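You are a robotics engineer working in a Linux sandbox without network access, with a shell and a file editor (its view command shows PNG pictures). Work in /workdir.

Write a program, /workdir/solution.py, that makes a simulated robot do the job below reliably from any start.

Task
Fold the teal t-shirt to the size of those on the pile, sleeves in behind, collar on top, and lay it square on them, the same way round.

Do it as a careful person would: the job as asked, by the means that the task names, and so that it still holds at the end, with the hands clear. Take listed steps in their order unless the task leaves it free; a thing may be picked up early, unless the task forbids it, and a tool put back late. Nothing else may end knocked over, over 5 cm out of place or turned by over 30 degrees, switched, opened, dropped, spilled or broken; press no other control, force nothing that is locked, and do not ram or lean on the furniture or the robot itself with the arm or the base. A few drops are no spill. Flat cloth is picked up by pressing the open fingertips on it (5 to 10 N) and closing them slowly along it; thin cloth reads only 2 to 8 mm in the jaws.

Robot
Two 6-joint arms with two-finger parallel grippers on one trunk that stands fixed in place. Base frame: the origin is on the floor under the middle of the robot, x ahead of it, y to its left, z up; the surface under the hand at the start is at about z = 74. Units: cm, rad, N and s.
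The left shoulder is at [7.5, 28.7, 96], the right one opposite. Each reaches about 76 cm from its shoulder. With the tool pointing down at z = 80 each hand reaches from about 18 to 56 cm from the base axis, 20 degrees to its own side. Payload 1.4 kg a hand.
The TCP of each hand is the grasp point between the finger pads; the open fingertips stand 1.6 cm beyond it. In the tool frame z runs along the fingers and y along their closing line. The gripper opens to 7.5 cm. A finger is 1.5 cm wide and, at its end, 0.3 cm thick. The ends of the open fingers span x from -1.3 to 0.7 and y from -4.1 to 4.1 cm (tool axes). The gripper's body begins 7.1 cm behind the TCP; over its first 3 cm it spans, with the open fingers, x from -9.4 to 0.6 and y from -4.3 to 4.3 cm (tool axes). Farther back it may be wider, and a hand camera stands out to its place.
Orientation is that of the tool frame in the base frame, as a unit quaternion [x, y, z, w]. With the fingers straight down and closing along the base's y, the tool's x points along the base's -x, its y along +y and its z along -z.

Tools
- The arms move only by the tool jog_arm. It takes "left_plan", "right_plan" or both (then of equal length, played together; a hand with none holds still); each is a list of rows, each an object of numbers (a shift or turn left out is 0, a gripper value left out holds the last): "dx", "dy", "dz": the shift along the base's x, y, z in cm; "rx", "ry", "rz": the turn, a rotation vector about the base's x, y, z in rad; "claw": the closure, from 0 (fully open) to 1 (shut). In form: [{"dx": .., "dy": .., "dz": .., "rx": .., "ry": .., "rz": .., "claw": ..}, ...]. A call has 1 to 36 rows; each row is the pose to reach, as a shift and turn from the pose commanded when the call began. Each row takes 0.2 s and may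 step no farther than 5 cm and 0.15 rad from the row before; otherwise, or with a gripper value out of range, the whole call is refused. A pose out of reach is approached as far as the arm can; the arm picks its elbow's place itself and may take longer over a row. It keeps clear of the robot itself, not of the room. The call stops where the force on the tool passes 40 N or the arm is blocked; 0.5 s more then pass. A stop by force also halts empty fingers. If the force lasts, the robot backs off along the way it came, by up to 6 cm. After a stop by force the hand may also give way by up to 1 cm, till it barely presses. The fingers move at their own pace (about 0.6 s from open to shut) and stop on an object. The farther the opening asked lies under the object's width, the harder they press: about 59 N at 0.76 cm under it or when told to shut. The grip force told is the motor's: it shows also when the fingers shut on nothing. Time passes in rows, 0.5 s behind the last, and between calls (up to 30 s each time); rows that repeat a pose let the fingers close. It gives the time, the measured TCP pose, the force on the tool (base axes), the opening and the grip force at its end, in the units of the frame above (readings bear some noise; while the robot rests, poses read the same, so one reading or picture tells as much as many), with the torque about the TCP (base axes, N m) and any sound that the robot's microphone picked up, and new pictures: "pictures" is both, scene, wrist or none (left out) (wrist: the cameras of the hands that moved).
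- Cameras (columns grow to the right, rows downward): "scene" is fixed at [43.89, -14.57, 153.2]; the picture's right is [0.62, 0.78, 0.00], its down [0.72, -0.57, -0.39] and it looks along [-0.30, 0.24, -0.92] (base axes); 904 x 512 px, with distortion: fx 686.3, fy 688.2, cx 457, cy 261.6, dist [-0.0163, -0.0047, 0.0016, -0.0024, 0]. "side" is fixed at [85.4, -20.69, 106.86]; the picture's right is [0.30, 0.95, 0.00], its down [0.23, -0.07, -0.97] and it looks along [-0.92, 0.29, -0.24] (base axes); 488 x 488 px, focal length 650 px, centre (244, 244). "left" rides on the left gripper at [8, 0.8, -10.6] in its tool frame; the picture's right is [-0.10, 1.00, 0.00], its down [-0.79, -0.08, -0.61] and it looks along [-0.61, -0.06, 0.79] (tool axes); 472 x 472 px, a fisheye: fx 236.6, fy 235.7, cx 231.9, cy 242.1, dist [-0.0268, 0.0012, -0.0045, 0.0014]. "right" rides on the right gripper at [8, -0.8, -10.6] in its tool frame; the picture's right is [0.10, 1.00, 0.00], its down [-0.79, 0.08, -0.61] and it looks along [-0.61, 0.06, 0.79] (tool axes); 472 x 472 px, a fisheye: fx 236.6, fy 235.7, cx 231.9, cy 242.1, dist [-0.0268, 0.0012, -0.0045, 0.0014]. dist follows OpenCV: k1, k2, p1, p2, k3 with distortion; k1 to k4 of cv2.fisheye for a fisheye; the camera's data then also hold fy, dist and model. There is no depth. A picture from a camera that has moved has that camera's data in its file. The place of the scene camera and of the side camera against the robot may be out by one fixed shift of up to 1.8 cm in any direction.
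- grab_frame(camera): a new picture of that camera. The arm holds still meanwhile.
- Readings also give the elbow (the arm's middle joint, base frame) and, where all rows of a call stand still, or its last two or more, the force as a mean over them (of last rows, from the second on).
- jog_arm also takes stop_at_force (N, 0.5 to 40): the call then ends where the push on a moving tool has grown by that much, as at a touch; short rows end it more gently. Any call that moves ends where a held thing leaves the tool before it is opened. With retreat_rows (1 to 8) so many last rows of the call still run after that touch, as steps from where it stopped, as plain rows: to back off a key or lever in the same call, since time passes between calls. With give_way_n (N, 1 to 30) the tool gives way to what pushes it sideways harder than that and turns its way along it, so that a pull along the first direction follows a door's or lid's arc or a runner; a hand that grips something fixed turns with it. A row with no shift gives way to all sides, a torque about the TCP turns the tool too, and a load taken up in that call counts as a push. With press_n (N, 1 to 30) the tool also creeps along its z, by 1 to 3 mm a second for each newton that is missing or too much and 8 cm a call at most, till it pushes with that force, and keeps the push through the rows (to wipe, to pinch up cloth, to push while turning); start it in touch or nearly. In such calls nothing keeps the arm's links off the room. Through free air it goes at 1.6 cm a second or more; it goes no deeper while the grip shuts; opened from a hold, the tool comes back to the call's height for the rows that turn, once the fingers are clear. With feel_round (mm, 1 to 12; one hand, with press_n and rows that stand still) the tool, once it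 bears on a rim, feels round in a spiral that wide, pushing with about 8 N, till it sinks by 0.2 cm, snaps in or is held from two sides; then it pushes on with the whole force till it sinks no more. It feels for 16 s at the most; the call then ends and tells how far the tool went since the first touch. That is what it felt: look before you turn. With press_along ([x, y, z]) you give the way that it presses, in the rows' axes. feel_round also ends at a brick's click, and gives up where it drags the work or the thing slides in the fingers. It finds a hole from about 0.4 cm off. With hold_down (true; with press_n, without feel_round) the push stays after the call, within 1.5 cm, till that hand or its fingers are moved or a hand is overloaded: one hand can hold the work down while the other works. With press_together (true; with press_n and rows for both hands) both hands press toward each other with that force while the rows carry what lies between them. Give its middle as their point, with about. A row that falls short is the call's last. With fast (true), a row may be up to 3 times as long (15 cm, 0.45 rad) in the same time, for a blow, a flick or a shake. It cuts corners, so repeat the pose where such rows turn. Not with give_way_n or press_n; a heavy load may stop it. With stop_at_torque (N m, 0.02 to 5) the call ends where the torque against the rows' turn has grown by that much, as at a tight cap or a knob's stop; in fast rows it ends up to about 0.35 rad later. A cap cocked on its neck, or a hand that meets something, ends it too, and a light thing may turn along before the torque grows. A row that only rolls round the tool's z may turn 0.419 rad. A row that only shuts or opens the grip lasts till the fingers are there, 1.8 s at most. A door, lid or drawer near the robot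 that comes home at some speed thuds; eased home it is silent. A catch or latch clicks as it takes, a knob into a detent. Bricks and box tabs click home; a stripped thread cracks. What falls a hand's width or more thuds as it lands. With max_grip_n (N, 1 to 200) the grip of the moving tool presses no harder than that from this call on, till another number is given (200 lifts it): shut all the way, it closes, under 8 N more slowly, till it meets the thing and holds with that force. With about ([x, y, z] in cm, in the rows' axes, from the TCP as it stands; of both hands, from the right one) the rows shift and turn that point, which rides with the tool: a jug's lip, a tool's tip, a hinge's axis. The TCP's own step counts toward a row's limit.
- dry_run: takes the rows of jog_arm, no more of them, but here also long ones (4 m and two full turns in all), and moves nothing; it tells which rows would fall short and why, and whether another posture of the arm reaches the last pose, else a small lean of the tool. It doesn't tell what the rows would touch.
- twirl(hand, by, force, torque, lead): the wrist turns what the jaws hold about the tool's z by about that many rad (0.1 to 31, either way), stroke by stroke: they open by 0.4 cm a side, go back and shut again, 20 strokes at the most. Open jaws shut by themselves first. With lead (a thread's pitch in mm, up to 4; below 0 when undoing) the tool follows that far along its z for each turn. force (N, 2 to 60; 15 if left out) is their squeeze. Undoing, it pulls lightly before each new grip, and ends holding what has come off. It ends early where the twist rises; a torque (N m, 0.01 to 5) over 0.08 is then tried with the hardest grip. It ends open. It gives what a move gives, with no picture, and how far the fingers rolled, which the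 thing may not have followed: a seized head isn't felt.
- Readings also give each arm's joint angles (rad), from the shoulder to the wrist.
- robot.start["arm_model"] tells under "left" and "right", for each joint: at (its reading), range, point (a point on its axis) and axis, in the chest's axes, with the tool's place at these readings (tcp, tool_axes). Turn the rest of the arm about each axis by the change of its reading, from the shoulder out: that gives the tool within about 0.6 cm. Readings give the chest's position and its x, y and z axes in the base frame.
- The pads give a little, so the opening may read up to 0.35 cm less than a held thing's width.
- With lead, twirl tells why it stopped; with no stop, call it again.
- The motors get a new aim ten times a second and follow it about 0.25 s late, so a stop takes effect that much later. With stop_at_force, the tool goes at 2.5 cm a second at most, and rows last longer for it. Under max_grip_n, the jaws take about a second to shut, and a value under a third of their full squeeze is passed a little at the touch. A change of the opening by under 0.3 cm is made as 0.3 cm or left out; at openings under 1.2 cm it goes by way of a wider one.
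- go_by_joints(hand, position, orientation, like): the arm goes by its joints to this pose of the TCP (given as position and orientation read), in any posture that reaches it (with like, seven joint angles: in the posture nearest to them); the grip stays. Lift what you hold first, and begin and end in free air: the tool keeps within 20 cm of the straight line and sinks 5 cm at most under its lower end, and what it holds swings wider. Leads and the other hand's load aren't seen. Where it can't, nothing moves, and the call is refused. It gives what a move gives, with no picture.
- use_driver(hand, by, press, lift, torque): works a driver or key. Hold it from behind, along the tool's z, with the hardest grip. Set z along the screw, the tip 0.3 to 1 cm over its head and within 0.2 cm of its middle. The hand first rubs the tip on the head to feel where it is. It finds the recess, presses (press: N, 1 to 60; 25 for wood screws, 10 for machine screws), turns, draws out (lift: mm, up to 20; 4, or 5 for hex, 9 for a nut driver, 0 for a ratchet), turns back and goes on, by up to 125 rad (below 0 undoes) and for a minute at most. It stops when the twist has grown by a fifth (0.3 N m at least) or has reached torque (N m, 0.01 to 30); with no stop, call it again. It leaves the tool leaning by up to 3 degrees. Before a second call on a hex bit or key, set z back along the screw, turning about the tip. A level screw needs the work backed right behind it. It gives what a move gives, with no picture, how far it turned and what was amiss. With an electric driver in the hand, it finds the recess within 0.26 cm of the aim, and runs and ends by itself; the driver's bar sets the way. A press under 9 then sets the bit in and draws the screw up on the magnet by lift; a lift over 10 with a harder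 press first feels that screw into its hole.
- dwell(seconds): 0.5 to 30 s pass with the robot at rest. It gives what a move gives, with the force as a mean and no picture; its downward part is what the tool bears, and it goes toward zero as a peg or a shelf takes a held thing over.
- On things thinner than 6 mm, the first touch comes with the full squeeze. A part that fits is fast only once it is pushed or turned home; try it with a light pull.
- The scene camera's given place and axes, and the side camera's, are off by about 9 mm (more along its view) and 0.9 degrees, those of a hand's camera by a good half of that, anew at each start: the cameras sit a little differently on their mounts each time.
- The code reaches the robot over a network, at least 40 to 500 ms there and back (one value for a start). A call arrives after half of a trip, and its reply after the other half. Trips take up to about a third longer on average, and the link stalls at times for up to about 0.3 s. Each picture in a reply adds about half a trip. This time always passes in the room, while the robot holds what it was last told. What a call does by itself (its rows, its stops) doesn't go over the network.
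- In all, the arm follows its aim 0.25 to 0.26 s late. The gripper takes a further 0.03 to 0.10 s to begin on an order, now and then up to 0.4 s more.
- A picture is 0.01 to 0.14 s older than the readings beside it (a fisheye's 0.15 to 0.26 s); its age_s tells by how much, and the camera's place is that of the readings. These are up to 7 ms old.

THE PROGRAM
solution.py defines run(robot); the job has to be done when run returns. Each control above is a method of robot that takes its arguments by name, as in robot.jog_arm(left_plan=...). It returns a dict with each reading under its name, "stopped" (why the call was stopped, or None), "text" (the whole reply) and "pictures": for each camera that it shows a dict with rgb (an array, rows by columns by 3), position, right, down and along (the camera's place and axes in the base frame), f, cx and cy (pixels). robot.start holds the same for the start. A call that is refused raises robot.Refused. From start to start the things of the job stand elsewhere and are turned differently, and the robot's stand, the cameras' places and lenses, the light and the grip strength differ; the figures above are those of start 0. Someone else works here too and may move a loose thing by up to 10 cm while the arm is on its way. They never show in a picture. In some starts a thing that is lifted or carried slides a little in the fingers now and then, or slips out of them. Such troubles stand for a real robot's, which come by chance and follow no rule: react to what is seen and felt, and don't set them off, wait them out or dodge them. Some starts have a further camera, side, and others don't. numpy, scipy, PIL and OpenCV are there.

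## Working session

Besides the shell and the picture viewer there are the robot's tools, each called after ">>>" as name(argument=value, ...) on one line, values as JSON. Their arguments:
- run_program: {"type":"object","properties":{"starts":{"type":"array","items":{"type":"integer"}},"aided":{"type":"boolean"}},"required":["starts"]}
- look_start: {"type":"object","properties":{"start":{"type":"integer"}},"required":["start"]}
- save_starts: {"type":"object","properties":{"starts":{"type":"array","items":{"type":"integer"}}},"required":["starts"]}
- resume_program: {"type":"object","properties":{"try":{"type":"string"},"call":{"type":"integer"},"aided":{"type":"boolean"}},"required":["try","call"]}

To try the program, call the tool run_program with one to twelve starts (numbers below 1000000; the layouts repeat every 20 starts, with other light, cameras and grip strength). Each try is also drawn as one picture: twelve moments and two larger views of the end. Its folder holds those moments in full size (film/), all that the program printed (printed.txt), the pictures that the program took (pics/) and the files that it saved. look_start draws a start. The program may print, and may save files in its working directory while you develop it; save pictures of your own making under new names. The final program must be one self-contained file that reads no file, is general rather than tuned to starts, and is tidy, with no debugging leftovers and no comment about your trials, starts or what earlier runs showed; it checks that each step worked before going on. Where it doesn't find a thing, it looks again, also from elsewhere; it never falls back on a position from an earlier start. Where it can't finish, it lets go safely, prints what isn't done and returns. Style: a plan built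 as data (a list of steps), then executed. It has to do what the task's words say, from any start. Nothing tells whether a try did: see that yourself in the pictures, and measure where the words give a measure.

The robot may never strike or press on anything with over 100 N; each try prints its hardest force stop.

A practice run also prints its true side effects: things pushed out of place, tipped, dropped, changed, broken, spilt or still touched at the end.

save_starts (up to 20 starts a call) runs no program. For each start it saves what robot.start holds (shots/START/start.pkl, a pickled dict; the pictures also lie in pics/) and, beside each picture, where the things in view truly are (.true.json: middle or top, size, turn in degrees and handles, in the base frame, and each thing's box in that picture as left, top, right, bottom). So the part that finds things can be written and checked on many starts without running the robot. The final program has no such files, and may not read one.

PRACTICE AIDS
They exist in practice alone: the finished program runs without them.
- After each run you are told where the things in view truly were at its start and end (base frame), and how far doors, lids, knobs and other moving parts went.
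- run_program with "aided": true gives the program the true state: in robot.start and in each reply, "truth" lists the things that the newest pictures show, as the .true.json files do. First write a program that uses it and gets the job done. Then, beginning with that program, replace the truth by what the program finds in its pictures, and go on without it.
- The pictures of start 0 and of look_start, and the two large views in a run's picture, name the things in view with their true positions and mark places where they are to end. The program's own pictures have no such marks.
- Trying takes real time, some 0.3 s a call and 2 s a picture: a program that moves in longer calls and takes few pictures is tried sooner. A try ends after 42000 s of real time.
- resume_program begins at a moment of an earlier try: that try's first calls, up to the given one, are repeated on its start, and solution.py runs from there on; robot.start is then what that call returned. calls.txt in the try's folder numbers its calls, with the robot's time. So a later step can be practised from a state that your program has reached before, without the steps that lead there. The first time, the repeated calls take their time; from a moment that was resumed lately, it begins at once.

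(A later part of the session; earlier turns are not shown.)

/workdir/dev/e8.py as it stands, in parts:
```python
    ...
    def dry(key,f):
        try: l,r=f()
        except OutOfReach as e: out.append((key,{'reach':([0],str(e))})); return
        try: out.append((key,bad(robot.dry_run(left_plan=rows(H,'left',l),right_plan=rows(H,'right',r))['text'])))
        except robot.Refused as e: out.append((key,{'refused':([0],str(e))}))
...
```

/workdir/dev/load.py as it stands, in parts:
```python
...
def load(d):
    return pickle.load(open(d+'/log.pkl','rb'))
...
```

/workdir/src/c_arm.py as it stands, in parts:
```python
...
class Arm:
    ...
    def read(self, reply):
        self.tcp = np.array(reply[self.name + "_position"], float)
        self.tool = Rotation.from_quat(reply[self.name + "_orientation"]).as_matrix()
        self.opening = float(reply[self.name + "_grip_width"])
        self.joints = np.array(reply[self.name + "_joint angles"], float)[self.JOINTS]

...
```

>>> run_program(starts=[1440,1460,1480,1500,1520,1540,1560,1580,1600,1620,1640,1660], aided=false)

```text
start 1440: the program ran to its end; ended at 35 s after 116 calls; force stops 0; side effects: none; picture: runs/014_start1440/film.png
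truly, at the start (base frame, cm): teal t-shirt middle [39.4, 2.7, 75.2], its own corners (two of the hem, then the upper outer ends) [[42.2, 21.0, 75.1], [38.6, 17.2, 74.2], [52.2, 10.7, 74.9], [43.3, -6.2, 74.6]], the middle of its top edge [45.2, -14.0, 74.2], 47% lying open; folded yellow t-shirt middle [45.3, -38.8, 77.1], turned -102.0 degrees; folded white t-shirt middle [45.1, -38.8, 75.0], turned -104.0 degrees
truly, at the end (base frame, cm): teal t-shirt middle [39.4, 2.7, 75.2], its own corners (two of the hem, then the upper outer ends) [[42.2, 21.0, 75.1], [38.6, 17.2, 74.2], [52.2, 10.7, 74.9], [43.3, -6.2, 74.6]], the middle of its top edge [45.2, -14.0, 74.2], 47% lying open; folded yellow t-shirt middle [45.3, -38.8, 77.1], turned -102.0 degrees; folded white t-shirt middle [45.1, -38.8, 75.0], turned -104.0 degrees; wooden cruet stand middle [73.6, -34.0, 75.3], turned 90.0 degrees

start 1460: the program ran to its end; ended at 46 s after 116 calls; force stops 0; side effects: none; picture: runs/014_start1460/film.png
truly, at the start (base frame, cm): teal t-shirt middle [39.4, 2.7, 75.2], its own corners (two of the hem, then the upper outer ends) [[42.2, 21.0, 75.1], [38.6, 17.2, 74.2], [52.2, 10.8, 74.9], [43.3, -6.2, 74.6]], the middle of its top edge [45.2, -14.0, 74.2], 47% lying open; folded yellow t-shirt middle [45.3, -38.8, 77.1], turned -101.0 degrees; folded white t-shirt middle [45.1, -38.8, 75.0], turned -104.0 degrees
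truly, at the end (base frame, cm): teal t-shirt middle [39.4, 2.7, 75.2], its own corners (two of the hem, then the upper outer ends) [[42.2, 21.0, 75.1], [38.6, 17.2, 74.2], [52.2, 10.8, 74.9], [43.3, -6.2, 74.6]], the middle of its top edge [45.2, -14.0, 74.2], 47% lying open; folded yellow t-shirt middle [45.3, -38.8, 77.1], turned -101.0 degrees; folded white t-shirt middle [45.1, -38.8, 75.0], turned -104.0 degrees; wooden cruet stand middle [73.6, -34.0, 75.3], turned 90.0 degrees

start 1480: the program ran to its end; ended at 30 s after 116 calls; force stops 0; side effects: none; picture: runs/014_start1480/film.png
truly, at the start (base frame, cm): teal t-shirt middle [39.4, 2.7, 75.2], its own corners (two of the hem, then the upper outer ends) [[42.2, 21.0, 75.1], [38.6, 17.2, 74.2], [52.2, 10.8, 74.9], [43.3, -6.2, 74.6]], the middle of its top edge [45.2, -14.0, 74.2], 47% lying open; folded yellow t-shirt middle [45.3, -38.8, 77.1], turned -101.0 degrees; folded white t-shirt middle [45.1, -38.8, 75.0], turned -104.0 degrees
truly, at the end (base frame, cm): teal t-shirt middle [39.4, 2.7, 75.2], its own corners (two of the hem, then the upper outer ends) [[42.2, 21.0, 75.1], [38.6, 17.2, 74.2], [52.2, 10.8, 74.9], [43.3, -6.2, 74.6]], the middle of its top edge [45.2, -14.0, 74.2], 47% lying open; folded yellow t-shirt middle [45.3, -38.8, 77.1], turned -101.0 degrees; folded white t-shirt middle [45.1, -38.8, 75.0], turned -104.0 degrees; wooden cruet stand middle [73.6, -34.0, 75.3], turned 90.0 degrees

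start 1500: the program ran to its end; ended at 57 s after 116 calls; force stops 0; side effects: none; picture: runs/014_start1500/film.png
truly, at the start (base frame, cm): teal t-shirt middle [39.4, 2.7, 75.2], its own corners (two of the hem, then the upper outer ends) [[42.2, 21.0, 75.1], [38.6, 17.2, 74.2], [52.2, 10.7, 74.9], [43.3, -6.2, 74.6]], the middle of its top edge [45.2, -14.0, 74.2], 47% lying open; folded yellow t-shirt middle [45.3, -38.8, 77.1], turned -102.0 degrees; folded white t-shirt middle [45.1, -38.8, 75.0], turned -104.0 degrees
truly, at the end (base frame, cm): teal t-shirt middle [39.4, 2.7, 75.2], its own corners (two of the hem, then the upper outer ends) [[42.2, 21.0, 75.1], [38.6, 17.2, 74.2], [52.2, 10.7, 74.9], [43.3, -6.2, 74.6]], the middle of its top edge [45.2, -14.0, 74.2], 47% lying open; folded yellow t-shirt middle [45.3, -38.8, 77.1], turned -102.0 degrees; folded white t-shirt middle [45.1, -38.8, 75.0], turned -104.0 degrees; wooden cruet stand middle [73.6, -34.0, 75.3], turned 90.0 degrees

start 1520: the program ran to its end; ended at 37 s after 116 calls; force stops 0; side effects: none; picture: runs/014_start1520/film.png
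truly, at the start (base frame, cm): teal t-shirt middle [39.4, 2.7, 75.2], its own corners (two of the hem, then the upper outer ends) [[42.2, 21.0, 75.1], [38.6, 17.2, 74.2], [52.2, 10.7, 74.9], [43.3, -6.2, 74.6]], the middle of its top edge [45.2, -14.0, 74.2], 47% lying open; folded yellow t-shirt middle [45.3, -38.8, 77.1], turned -102.0 degrees; folded white t-shirt middle [45.1, -38.8, 75.0], turned -104.0 degrees
truly, at the end (base frame, cm): teal t-shirt middle [39.4, 2.7, 75.2], its own corners (two of the hem, then the upper outer ends) [[42.2, 21.0, 75.1], [38.6, 17.2, 74.2], [52.2, 10.7, 74.9], [43.3, -6.2, 74.6]], the middle of its top edge [45.2, -14.0, 74.2], 47% lying open; folded yellow t-shirt middle [45.3, -38.8, 77.1], turned -102.0 degrees; folded white t-shirt middle [45.1, -38.8, 75.0], turned -104.0 degrees; wooden cruet stand middle [73.6, -34.0, 75.3], turned 90.0 degrees

start 1540: the program ran to its end; ended at 64 s after 116 calls; force stops 0; side effects: none; picture: runs/014_start1540/film.png
truly, at the start (base frame, cm): teal t-shirt middle [39.4, 2.7, 75.2], its own corners (two of the hem, then the upper outer ends) [[42.2, 21.0, 75.1], [38.6, 17.2, 74.2], [52.2, 10.7, 74.9], [43.3, -6.2, 74.6]], the middle of its top edge [45.2, -14.0, 74.2], 47% lying open; folded yellow t-shirt middle [45.3, -38.8, 77.1], turned -102.0 degrees; folded white t-shirt middle [45.1, -38.8, 75.0], turned -104.0 degrees
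truly, at the end (base frame, cm): teal t-shirt middle [39.4, 2.7, 75.2], its own corners (two of the hem, then the upper outer ends) [[42.2, 21.0, 75.1], [38.6, 17.2, 74.2], [52.2, 10.7, 74.9], [43.3, -6.2, 74.6]], the middle of its top edge [45.2, -14.0, 74.2], 47% lying open; folded yellow t-shirt middle [45.3, -38.8, 77.1], turned -102.0 degrees; folded white t-shirt middle [45.1, -38.8, 75.0], turned -104.0 degrees; wooden cruet stand middle [73.6, -34.0, 75.3], turned 90.0 degrees

start 1560: the program ran to its end; ended at 42 s after 116 calls; force stops 0; side effects: none; picture: runs/014_start1560/film.png
truly, at the start (base frame, cm): teal t-shirt middle [39.4, 2.7, 75.2], its own corners (two of the hem, then the upper outer ends) [[42.2, 21.0, 75.1], [38.6, 17.2, 74.2], [52.2, 10.7, 74.9], [43.3, -6.2, 74.6]], the middle of its top edge [45.2, -14.0, 74.2], 47% lying open; folded yellow t-shirt middle [45.3, -38.8, 77.1], turned -102.0 degrees; folded white t-shirt middle [45.1, -38.8, 75.0], turned -104.0 degrees
truly, at the end (base frame, cm): teal t-shirt middle [39.4, 2.7, 75.2], its own corners (two of the hem, then the upper outer ends) [[42.2, 21.0, 75.1], [38.6, 17.2, 74.2], [52.2, 10.7, 74.9], [43.3, -6.2, 74.6]], the middle of its top edge [45.2, -14.0, 74.2], 47% lying open; folded yellow t-shirt middle [45.3, -38.8, 77.1], turned -102.0 degrees; folded white t-shirt middle [45.1, -38.8, 75.0], turned -104.0 degrees; wooden cruet stand middle [73.6, -34.0, 75.3], turned 90.0 degrees

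start 1580: the program ran to its end; ended at 44 s after 116 calls; force stops 0; side effects: none; picture: runs/014_start1580/film.png
truly, at the start (base frame, cm): teal t-shirt middle [39.4, 2.7, 75.2], its own corners (two of the hem, then the upper outer ends) [[42.2, 21.0, 75.1], [38.6, 17.2, 74.2], [52.2, 10.7, 74.9], [43.3, -6.2, 74.6]], the middle of its top edge [45.2, -14.0, 74.2], 47% lying open; folded yellow t-shirt middle [45.3, -38.8, 77.1], turned -102.0 degrees; folded white t-shirt middle [45.1, -38.8, 75.0], turned -104.0 degrees
truly, at the end (base frame, cm): teal t-shirt middle [39.4, 2.7, 75.2], its own corners (two of the hem, then the upper outer ends) [[42.2, 21.0, 75.1], [38.6, 17.2, 74.2], [52.2, 10.7, 74.9], [43.3, -6.2, 74.6]], the middle of its top edge [45.2, -14.0, 74.2], 47% lying open; folded yellow t-shirt middle [45.3, -38.8, 77.1], turned -102.0 degrees; folded white t-shirt middle [45.1, -38.8, 75.0], turned -104.0 degrees; wooden cruet stand middle [73.6, -34.0, 75.3], turned 90.0 degrees

start 1600: the program ran to its end; ended at 71 s after 116 calls; force stops 0; side effects: none; picture: runs/014_start1600/film.png
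truly, at the start (base frame, cm): teal t-shirt middle [39.4, 2.7, 75.2], its own corners (two of the hem, then the upper outer ends) [[42.2, 21.0, 75.1], [38.6, 17.2, 74.2], [52.2, 10.8, 74.9], [43.3, -6.2, 74.6]], the middle of its top edge [45.2, -14.0, 74.2], 47% lying open; folded yellow t-shirt middle [45.3, -38.8, 77.1], turned -101.0 degrees; folded white t-shirt middle [45.1, -38.8, 75.0], turned -104.0 degrees
truly, at the end (base frame, cm): teal t-shirt middle [39.4, 2.7, 75.2], its own corners (two of the hem, then the upper outer ends) [[42.2, 21.0, 75.1], [38.6, 17.2, 74.2], [52.2, 10.8, 74.9], [43.3, -6.2, 74.6]], the middle of its top edge [45.2, -14.0, 74.2], 47% lying open; folded yellow t-shirt middle [45.3, -38.8, 77.1], turned -101.0 degrees; folded white t-shirt middle [45.1, -38.8, 75.0], turned -104.0 degrees; wooden cruet stand middle [73.6, -34.0, 75.3], turned 90.0 degrees

start 1620: the program ran to its end; ended at 44 s after 116 calls; force stops 0; side effects: none; picture: runs/014_start1620/film.png
truly, at the start (base frame, cm): teal t-shirt middle [39.4, 2.7, 75.2], its own corners (two of the hem, then the upper outer ends) [[42.2, 21.0, 75.1], [38.6, 17.2, 74.2], [52.2, 10.7, 74.9], [43.3, -6.2, 74.6]], the middle of its top edge [45.2, -14.0, 74.2], 47% lying open; folded yellow t-shirt middle [45.3, -38.8, 77.1], turned -102.0 degrees; folded white t-shirt middle [45.1, -38.8, 75.0], turned -104.0 degrees
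truly, at the end (base frame, cm): teal t-shirt middle [39.4, 2.7, 75.2], its own corners (two of the hem, then the upper outer ends) [[42.2, 21.0, 75.1], [38.6, 17.2, 74.2], [52.2, 10.7, 74.9], [43.3, -6.2, 74.6]], the middle of its top edge [45.2, -14.0, 74.2], 47% lying open; folded yellow t-shirt middle [45.3, -38.8, 77.1], turned -102.0 degrees; folded white t-shirt middle [45.1, -38.8, 75.0], turned -104.0 degrees; wooden cruet stand middle [73.6, -34.0, 75.3], turned 90.0 degrees

start 1640: the program ran to its end; ended at 63 s after 116 calls; force stops 0; side effects: none; picture: runs/014_start1640/film.png
truly, at the start (base frame, cm): teal t-shirt middle [39.4, 2.7, 75.2], its own corners (two of the hem, then the upper outer ends) [[42.2, 21.0, 75.1], [38.6, 17.2, 74.2], [52.2, 10.7, 74.9], [43.3, -6.2, 74.6]], the middle of its top edge [45.2, -14.0, 74.2], 47% lying open; folded yellow t-shirt middle [45.3, -38.8, 77.1], turned -102.0 degrees; folded white t-shirt middle [45.1, -38.8, 75.0], turned -104.0 degrees
truly, at the end (base frame, cm): teal t-shirt middle [39.4, 2.7, 75.2], its own corners (two of the hem, then the upper outer ends) [[42.2, 21.0, 75.1], [38.6, 17.2, 74.2], [52.2, 10.7, 74.9], [43.3, -6.2, 74.6]], the middle of its top edge [45.2, -14.0, 74.2], 47% lying open; folded yellow t-shirt middle [45.3, -38.8, 77.1], turned -102.0 degrees; folded white t-shirt middle [45.1, -38.8, 75.0], turned -104.0 degrees; wooden cruet stand middle [73.6, -34.0, 75.3], turned 90.0 degrees

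start 1660: the program ran to its end; ended at 49 s after 116 calls; force stops 0; side effects: none; picture: runs/014_start1660/film.png
truly, at the start (base frame, cm): teal t-shirt middle [39.4, 2.7, 75.2], its own corners (two of the hem, then the upper outer ends) [[42.2, 21.0, 75.1], [38.6, 17.2, 74.2], [52.2, 10.7, 74.9], [43.3, -6.2, 74.6]], the middle of its top edge [45.2, -14.0, 74.2], 47% lying open; folded yellow t-shirt middle [45.3, -38.8, 77.1], turned -102.0 degrees; folded white t-shirt middle [45.1, -38.8, 75.0], turned -104.0 degrees
truly, at the end (base frame, cm): teal t-shirt middle [39.4, 2.7, 75.2], its own corners (two of the hem, then the upper outer ends) [[42.2, 21.0, 75.1], [38.6, 17.2, 74.2], [52.2, 10.7, 74.9], [43.3, -6.2, 74.6]], the middle of its top edge [45.2, -14.0, 74.2], 47% lying open; folded yellow t-shirt middle [45.3, -38.8, 77.1], turned -102.0 degrees; folded white t-shirt middle [45.1, -38.8, 75.0], turned -104.0 degrees; wooden cruet stand middle [73.6, -34.0, 75.3], turned 90.0 degrees
```

```bash
cd /workdir && cat > dev/y2.py <<'E'
import pickle,glob
D={}
for f in glob.glob('runs/014_*/dry.pkl'): D.update(pickle.load(open(f,'rb')))
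def why(w): return 'A' if 'other arm' in w else 'B' if 'body' in w else 'J'+w.split('joint ')[1][0] if 'joint' in w else 'S' if 'itself' in w else 'R'
def cell(b,val,skip=0):
    if not b: return 'ok'
    if 'reach' in b or 'refused' in b: return '-'
    h=min(b,key=lambda h:b[h][0][0]); r=b[h][0][0]
    return f"{val(r)}{h[0]}{why(b[h][1])}"
print('PINCH first bad spacing (y=4/9/14)')
Bs=(0,20,45,70,90,135); print(' '*10,*[str(b).rjust(20) for b in Bs])
for a in (70,45,20,0,-20,-45,-90,-135):
    for al in(-12,0,12,24):
        print(f'{a},{al}'.ljust(10),*['/'.join(cell(D['pinch',y,a,al,b],lambda r:21-r) for y in(4,9,14)).rjust(20) for b in Bs])
E
python dev/y2.py; python - <<'E'
import pickle,glob,collections
D={}
for f in glob.glob('/workdir/runs/014_*/dry.pkl'): D.update(pickle.load(open(f,'rb')))
print(collections.Counter(w[1][:50] for b in D.values() for w in b.values() if 'cannot' not in w[1]))
E
```

```text
PINCH first bad spacing (y=4/9/14)
                              0                   20                   45                   70                   90                  135
70,-12           19lA/19lA/19lA       17rA/19lA/19lA       16rA/19lA/19lA         19lA/19lA/ok         16rA/ok/15rA       16rA/19lA/17rA
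70,0             14rA/19lA/19lA       12rA/19lA/19lA       11rA/15rA/15rA       11rA/15rA/13rA       12rA/14rA/12rA       16rA/12rA/12rA
70,12                ok/ok/19lA           ok/ok/11rA             ok/ok/ok           ok/10rA/ok       11rA/10rA/10rA         13rA/11rA/ok
70,24                  ok/ok/ok             ok/ok/ok             ok/ok/ok             ok/ok/ok             ok/ok/ok           10rA/ok/ok
45,-12           19lA/19lA/19lA         19lA/19lA/ok       19lA/19lA/19lA       19lA/19lA/19lA       19lA/19lA/17rA       19lA/19lA/17rA
45,0             19lA/19lA/19lA       19lA/19lA/19lA       19lA/19lA/19lA         19lA/ok/15rA       13rA/16rA/14rA       16rA/14rA/14rA
45,12              ok/19lA/19lA         ok/10rA/19lA         ok/11rA/12rA       11rA/12rA/11rA       12rA/12rA/10rA       15rA/11rA/11rA
45,24            18lB/18lB/18lB       18lB/18lB/18lB       18lB/18lB/18lB       18lB/18lB/18lB       18lB/18lB/18lB       18lB/18lB/18lB
20,-12           19lA/19lA/19lA       19lA/19lA/19lA         19lA/ok/19lA       19lA/19lA/19lA       19lA/19lA/19lA       19lA/19lA/19lA
20,0             19lA/19lA/19lA       19lA/19lA/19lA       19lA/19lA/19lA         19lA/19lA/ok       19lA/19lA/15rA       16rA/19lA/15rA
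20,12            18lB/19lA/19lA       18lB/19lA/19lA       18lB/18lB/18lB       18lB/18lB/18lB       18lB/18lB/18lB       18lB/18lB/18lB
20,24            18lB/18lB/19lA       18lB/18lB/18lB       18lB/18lB/18lB       18lB/18lB/18lB       18lB/18lB/18lB       18lB/18lB/18lB
0,-12            19lA/19lA/19lA       19lA/19lA/19lA       19lA/19lA/19lA         19lA/ok/19lA             ok/ok/ok       19lA/19lA/19lA
0,0              19lA/19lA/19lA         19lA/19lA/ok       19lA/19lA/19lA       19lA/19lA/19lA       15rA/19lA/19rA       16rA/19lA/15rA
0,12             18lB/19lA/19lA       18lB/19lA/19lA         18lB/19lA/ok       18lB/18lB/18lB       18lB/18lB/18lB       18lB/18lB/18lB
0,24               18lB/19lA/ok       18lB/18lB/18lB       18lB/18lB/18lB       18lB/18lB/18lB       18lB/18lB/18lB       18lB/18lB/18lB
-20,-12            19lA/ok/19lA       19lA/19lA/19lA       19lA/19lA/19lA       19lA/19lA/19lA       19lA/19lA/19lA       19lA/19lA/19lA
-20,0            19lA/19lA/19lA       19lA/19lA/19lA       19lA/19lA/19lA       15rA/19lA/19lA       15rA/19lA/19lA       16rA/19lA/15rA
-20,12           18lB/19lA/19lA       18lB/19lA/19lA       18lB/19lA/19lA       18lB/19lA/18lB       18lB/18lB/18lB       18lB/18lB/18lB
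-20,24             18lB/ok/19lA       18lB/18lB/19lA       18lB/18lB/18lB       18lB/18lB/18lB       18lB/18lB/18lB       18lB/18lB/18lB
-45,-12          19lA/20rA/20rA       19lA/19lA/19lA       19lA/19lA/19lA       19lA/19lA/19lA       19lA/19lA/19lA       19lA/19lA/19lA
-45,0            19lA/19lA/19lA       14rA/19lA/19lA       13rA/19lA/19lA       15rA/19lA/19lA       15rA/19rA/19lA       16rA/12rA/19lA
-45,12           12rA/19lA/19lA       10rA/19lA/19lA         ok/13rA/19lA         ok/12rA/16rA       10rA/12rA/14rA       12rA/11rA/11rA
-45,24               ok/ok/19lA           ok/ok/14rA           ok/ok/12rA           ok/ok/10rA             ok/ok/ok         10rA/10rA/ok
-90,-12          19lA/19lA/19lA       19lA/19lA/19lA       19lA/19lA/19lA       19lA/19lA/19lA       19lA/19lA/16rA       16rA/13rA/14rA
-90,0            10rA/19lA/19lA       11rA/19lA/19lA         ok/10rA/19lA       11rA/11rA/19lA       12rA/11rA/11rA         15rA/10rA/ok
-90,12               ok/ok/19lA           ok/ok/19lA           ok/ok/13rA           ok/ok/11rA           ok/ok/10rA             ok/ok/ok
-90,24               ok/ok/17rA             ok/ok/ok             ok/ok/ok             ok/ok/ok             ok/ok/ok             ok/ok/ok
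-135,-12           ok/19lA/19lA       11rA/13rA/19lA       10rA/13rA/19lA       13rA/12rA/14rA       14rA/12rA/12rA       16rA/11rA/11rA
-135,0               ok/ok/19lA           ok/ok/19lA             ok/ok/ok             ok/ok/ok             ok/ok/ok         10rA/10rA/ok
-135,12          18lB/18lB/18lB       18lB/18lB/18lB       18lB/18lB/18lB       18lB/18lB/18lB       18lB/18lB/18lB       18lB/18lB/18lB
-135,24          19lB/19lB/19lB       19lB/19lB/19lB       19lB/19lB/19lB       19lB/19lB/19lB       19lB/19lB/19lB       19lB/19lB/19lB
Counter({'the arm would meet the other arm': 631, "the arm would meet the robot's body": 447})
```

```bash
cd /workdir && cat > dev/y3.py <<'E'
exec(open('dev/y2.py').read().split("print('PINCH")[0])
for th in(0,20):
    print('LAND th',th,'first bad s (left at x=28+s; y=-16/-21/-26)')
    Bs=[(b,bl) for b in(-90,-65,-45,-20,10) for bl in(0,20)]; print(' '*8,*[str(b).rjust(15) for b in Bs])
    for a in (-110,-85,-65,-45,-20):
        for al in(0,45):
            print(f'{a},{al}'.ljust(8),*['/'.join(cell(D['land',y,th,a,al,b,bl],lambda r:12-2*r) for y in(-16,-21,-26)).rjust(15) for b,bl in Bs])
for th in(0,20):
    print('HANG th',th,'first bad s (left at x=50+s; y=-16/-21/-26)')
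    Bs=[(b,bl) for b in(-65,-45,-20,10) for bl in(0,45)]; print(' '*8,*[str(b).rjust(15) for b in Bs])
    for a in (-85,-65,-45,-20):
            print(f'{a}'.ljust(8),*['/'.join(cell(D['hang',y,th,a,b,bl],lambda r:2*r-8) for y in(-16,-21,-26)).rjust(15) for b,bl in Bs])
E
python dev/y3.py
```

```text
LAND th 0 first bad s (left at x=28+s; y=-16/-21/-26)
                (-90, 0)       (-90, 20)        (-65, 0)       (-65, 20)        (-45, 0)       (-45, 20)        (-20, 0)       (-20, 20)         (10, 0)        (10, 20)
-110,0          ok/ok/ok      -6rB/ok/ok        ok/ok/ok        ok/ok/ok        ok/ok/ok  -6rB/-6rB/-6rB    -6rB/-6rB/ok  -4rB/-4rB/-6rB      -2rA/ok/ok    -2lA/-6rB/ok
-110,45         ok/ok/ok      -6rB/ok/ok        ok/ok/ok        ok/ok/ok      ok/-6rB/ok  -6rB/-6rB/-6rB    -6rB/-6rB/ok  -4rB/-4rB/-6rB      -6rB/ok/ok    -4rB/-6rB/ok
-85,0           ok/ok/ok      -6rB/ok/ok        ok/ok/ok      ok/ok/-6rB      ok/-6rB/ok  -6rB/-6rB/-6rB    -6rB/-6rB/ok  -4rB/-4rB/-6rB        ok/ok/ok    -4lA/-6rB/ok
-85,45          ok/ok/ok      -6rB/ok/ok        ok/ok/ok        ok/ok/ok        ok/ok/ok  -6rB/-6rB/-6rB    -6rB/-6rB/ok  -4rB/-4rB/-6rB      -6rB/ok/ok    -4rB/-6rB/ok
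-65,0           ok/ok/ok      -6rB/ok/ok        ok/ok/ok      ok/ok/-6rB        ok/ok/ok  -6rB/-6rB/-6rB    -6rB/-6rB/ok  -4rB/-4rB/-6rB      -6lA/ok/ok    -4rB/-6rB/ok
-65,45    -6lB/-6lB/-6lB  -6lB/-6lB/-6lB  -6lB/-6lB/-6lB  -6lB/-6lB/-6lB  -6lB/-6lB/-6lB  -6lB/-6lB/-6lB  -6lB/-6lB/-6lB  -4rB/-4rB/-6lB  -6lB/-6lB/-6lB  -4rB/-6lB/-6lB
-45,0           ok/ok/ok      -6rB/ok/ok        ok/ok/ok      ok/ok/-6rB        ok/ok/ok  -6rB/-6rB/-6rB    -6rB/-6rB/ok  -4rB/-4rB/-6rB      -4lA/ok/ok    -4rB/-6rB/ok
-45,45    -2lB/-4lB/-4lB  -2lB/-4lB/-4lB  -2lB/-4lB/-4lB  -2lB/-4lB/-4lB  -2lB/-2lB/-4lB  -4lB/-4lB/-4lB  -2lB/-2lB/-4lB  -2lB/-4lB/-4lB  -2lB/-4lB/-4lB  -2lB/-4lB/-4lB
-20,0           ok/ok/ok      -6rB/ok/ok        ok/ok/ok      ok/ok/-6rB      ok/-6rB/ok  -6rB/-6rB/-6rB    -6rB/-6rB/ok  -4rB/-4rB/-6rB      -6rB/ok/ok    -4rB/-6rB/ok
-20,45       0lB/0lB/0lB     0lB/0lB/0lB    0lB/0lB/-2lB    0lB/0lB/-2lB     0lB/0lB/0lB    0lB/0lB/-2lB    0lB/0lB/-2lB     0lB/0lB/0lB    0lB/0lB/-2lB    0lB/0lB/-2lB
LAND th 20 first bad s (left at x=28+s; y=-16/-21/-26)
                (-90, 0)       (-90, 20)        (-65, 0)       (-65, 20)        (-45, 0)       (-45, 20)        (-20, 0)       (-20, 20)         (10, 0)        (10, 20)
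-110,0          ok/ok/ok        ok/ok/ok        ok/ok/ok        ok/ok/ok        ok/ok/ok        ok/ok/ok        ok/ok/ok        ok/ok/ok        ok/ok/ok       6lA/ok/ok
-110,45         ok/ok/ok        ok/ok/ok        ok/ok/ok        ok/ok/ok        ok/ok/ok        ok/ok/ok        ok/ok/ok        ok/ok/ok        ok/ok/ok        ok/ok/ok
-85,0           ok/ok/ok      ok/ok/-6lB        ok/ok/ok        ok/ok/ok        ok/ok/ok        ok/ok/ok      ok/ok/-6lB        ok/ok/ok    -6rA/ok/-6lB      -2lA/ok/ok
-85,45    -6lB/-6lB/-6lB  -6lB/-6lB/-6lB  -6lB/-6lB/-6lB  -6lB/-6lB/-6lB  -6lB/-6lB/-6lB  -6lB/-6lB/-6lB  -6lB/-6lB/-6lB  -6lB/-6lB/-6lB  -6lB/-6lB/-6lB  -6lB/-6lB/-6lB
-65,0           ok/ok/ok        ok/ok/ok        ok/ok/ok        ok/ok/ok        ok/ok/ok        ok/ok/ok        ok/ok/ok        ok/ok/ok      -6rA/ok/ok        ok/ok/ok
-65,45    -4lB/-4lB/-4lB  -4lB/-4lB/-4lB  -2lB/-4lB/-4lB  -4lB/-4lB/-4lB  -2lB/-4lB/-4lB  -4lB/-4lB/-4lB  -2lB/-4lB/-4lB  -4lB/-4lB/-4lB  -2lB/-4lB/-4lB  -4lB/-4lB/-4lB
-45,0           ok/ok/ok        ok/ok/ok        ok/ok/ok        ok/ok/ok        ok/ok/ok        ok/ok/ok        ok/ok/ok        ok/ok/ok        ok/ok/ok        ok/ok/ok
-45,45       0lB/0lB/0lB     0lB/0lB/0lB     0lB/0lB/0lB    0lB/0lB/-2lB     0lB/0lB/0lB     0lB/0lB/0lB     0lB/0lB/0lB     0lB/0lB/0lB     0lB/0lB/0lB    0lB/0lB/-2lB
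-20,0           ok/ok/ok        ok/ok/ok        ok/ok/ok        ok/ok/ok        ok/ok/ok        ok/ok/ok        ok/ok/ok        ok/ok/ok        ok/ok/ok        ok/ok/ok
-20,45          ok/ok/ok        ok/ok/ok        ok/ok/ok        ok/ok/ok        ok/ok/ok        ok/ok/ok        ok/ok/ok        ok/ok/ok        ok/ok/ok        ok/ok/ok
HANG th 0 first bad s (left at x=50+s; y=-16/-21/-26)
                (-65, 0)       (-65, 45)        (-45, 0)       (-45, 45)        (-20, 0)       (-20, 45)         (10, 0)        (10, 45)
-85             ok/ok/ok        ok/ok/ok        ok/ok/ok        ok/ok/ok        ok/ok/ok        ok/ok/ok        ok/ok/ok        ok/ok/ok
-65             ok/ok/ok        ok/ok/ok        ok/ok/ok        ok/ok/ok        ok/ok/ok        ok/ok/ok        ok/ok/ok        ok/ok/ok
-45             ok/ok/ok        ok/ok/ok        ok/ok/ok        ok/ok/ok        ok/ok/ok        ok/ok/ok        ok/ok/ok        ok/ok/ok
-20             ok/ok/ok        ok/ok/ok        ok/ok/ok        ok/ok/ok        ok/ok/ok        ok/ok/ok        ok/ok/ok        ok/ok/ok
HANG th 20 first bad s (left at x=50+s; y=-16/-21/-26)
                (-65, 0)       (-65, 45)        (-45, 0)       (-45, 45)        (-20, 0)       (-20, 45)         (10, 0)        (10, 45)
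-85             ok/ok/ok        ok/ok/ok        ok/ok/ok        ok/ok/ok        ok/ok/ok        ok/ok/ok        ok/ok/ok        ok/ok/ok
-65             ok/ok/ok        ok/ok/ok        ok/ok/ok        ok/ok/ok        ok/ok/ok        ok/ok/ok        ok/ok/ok        ok/ok/ok
-45             ok/ok/ok        ok/ok/ok        ok/ok/ok        ok/ok/ok        ok/ok/ok        ok/ok/ok        ok/ok/ok        ok/ok/ok
-20             ok/ok/ok        ok/ok/ok        ok/ok/ok        ok/ok/ok        ok/ok/ok        ok/ok/ok        ok/ok/ok        ok/ok/ok
```

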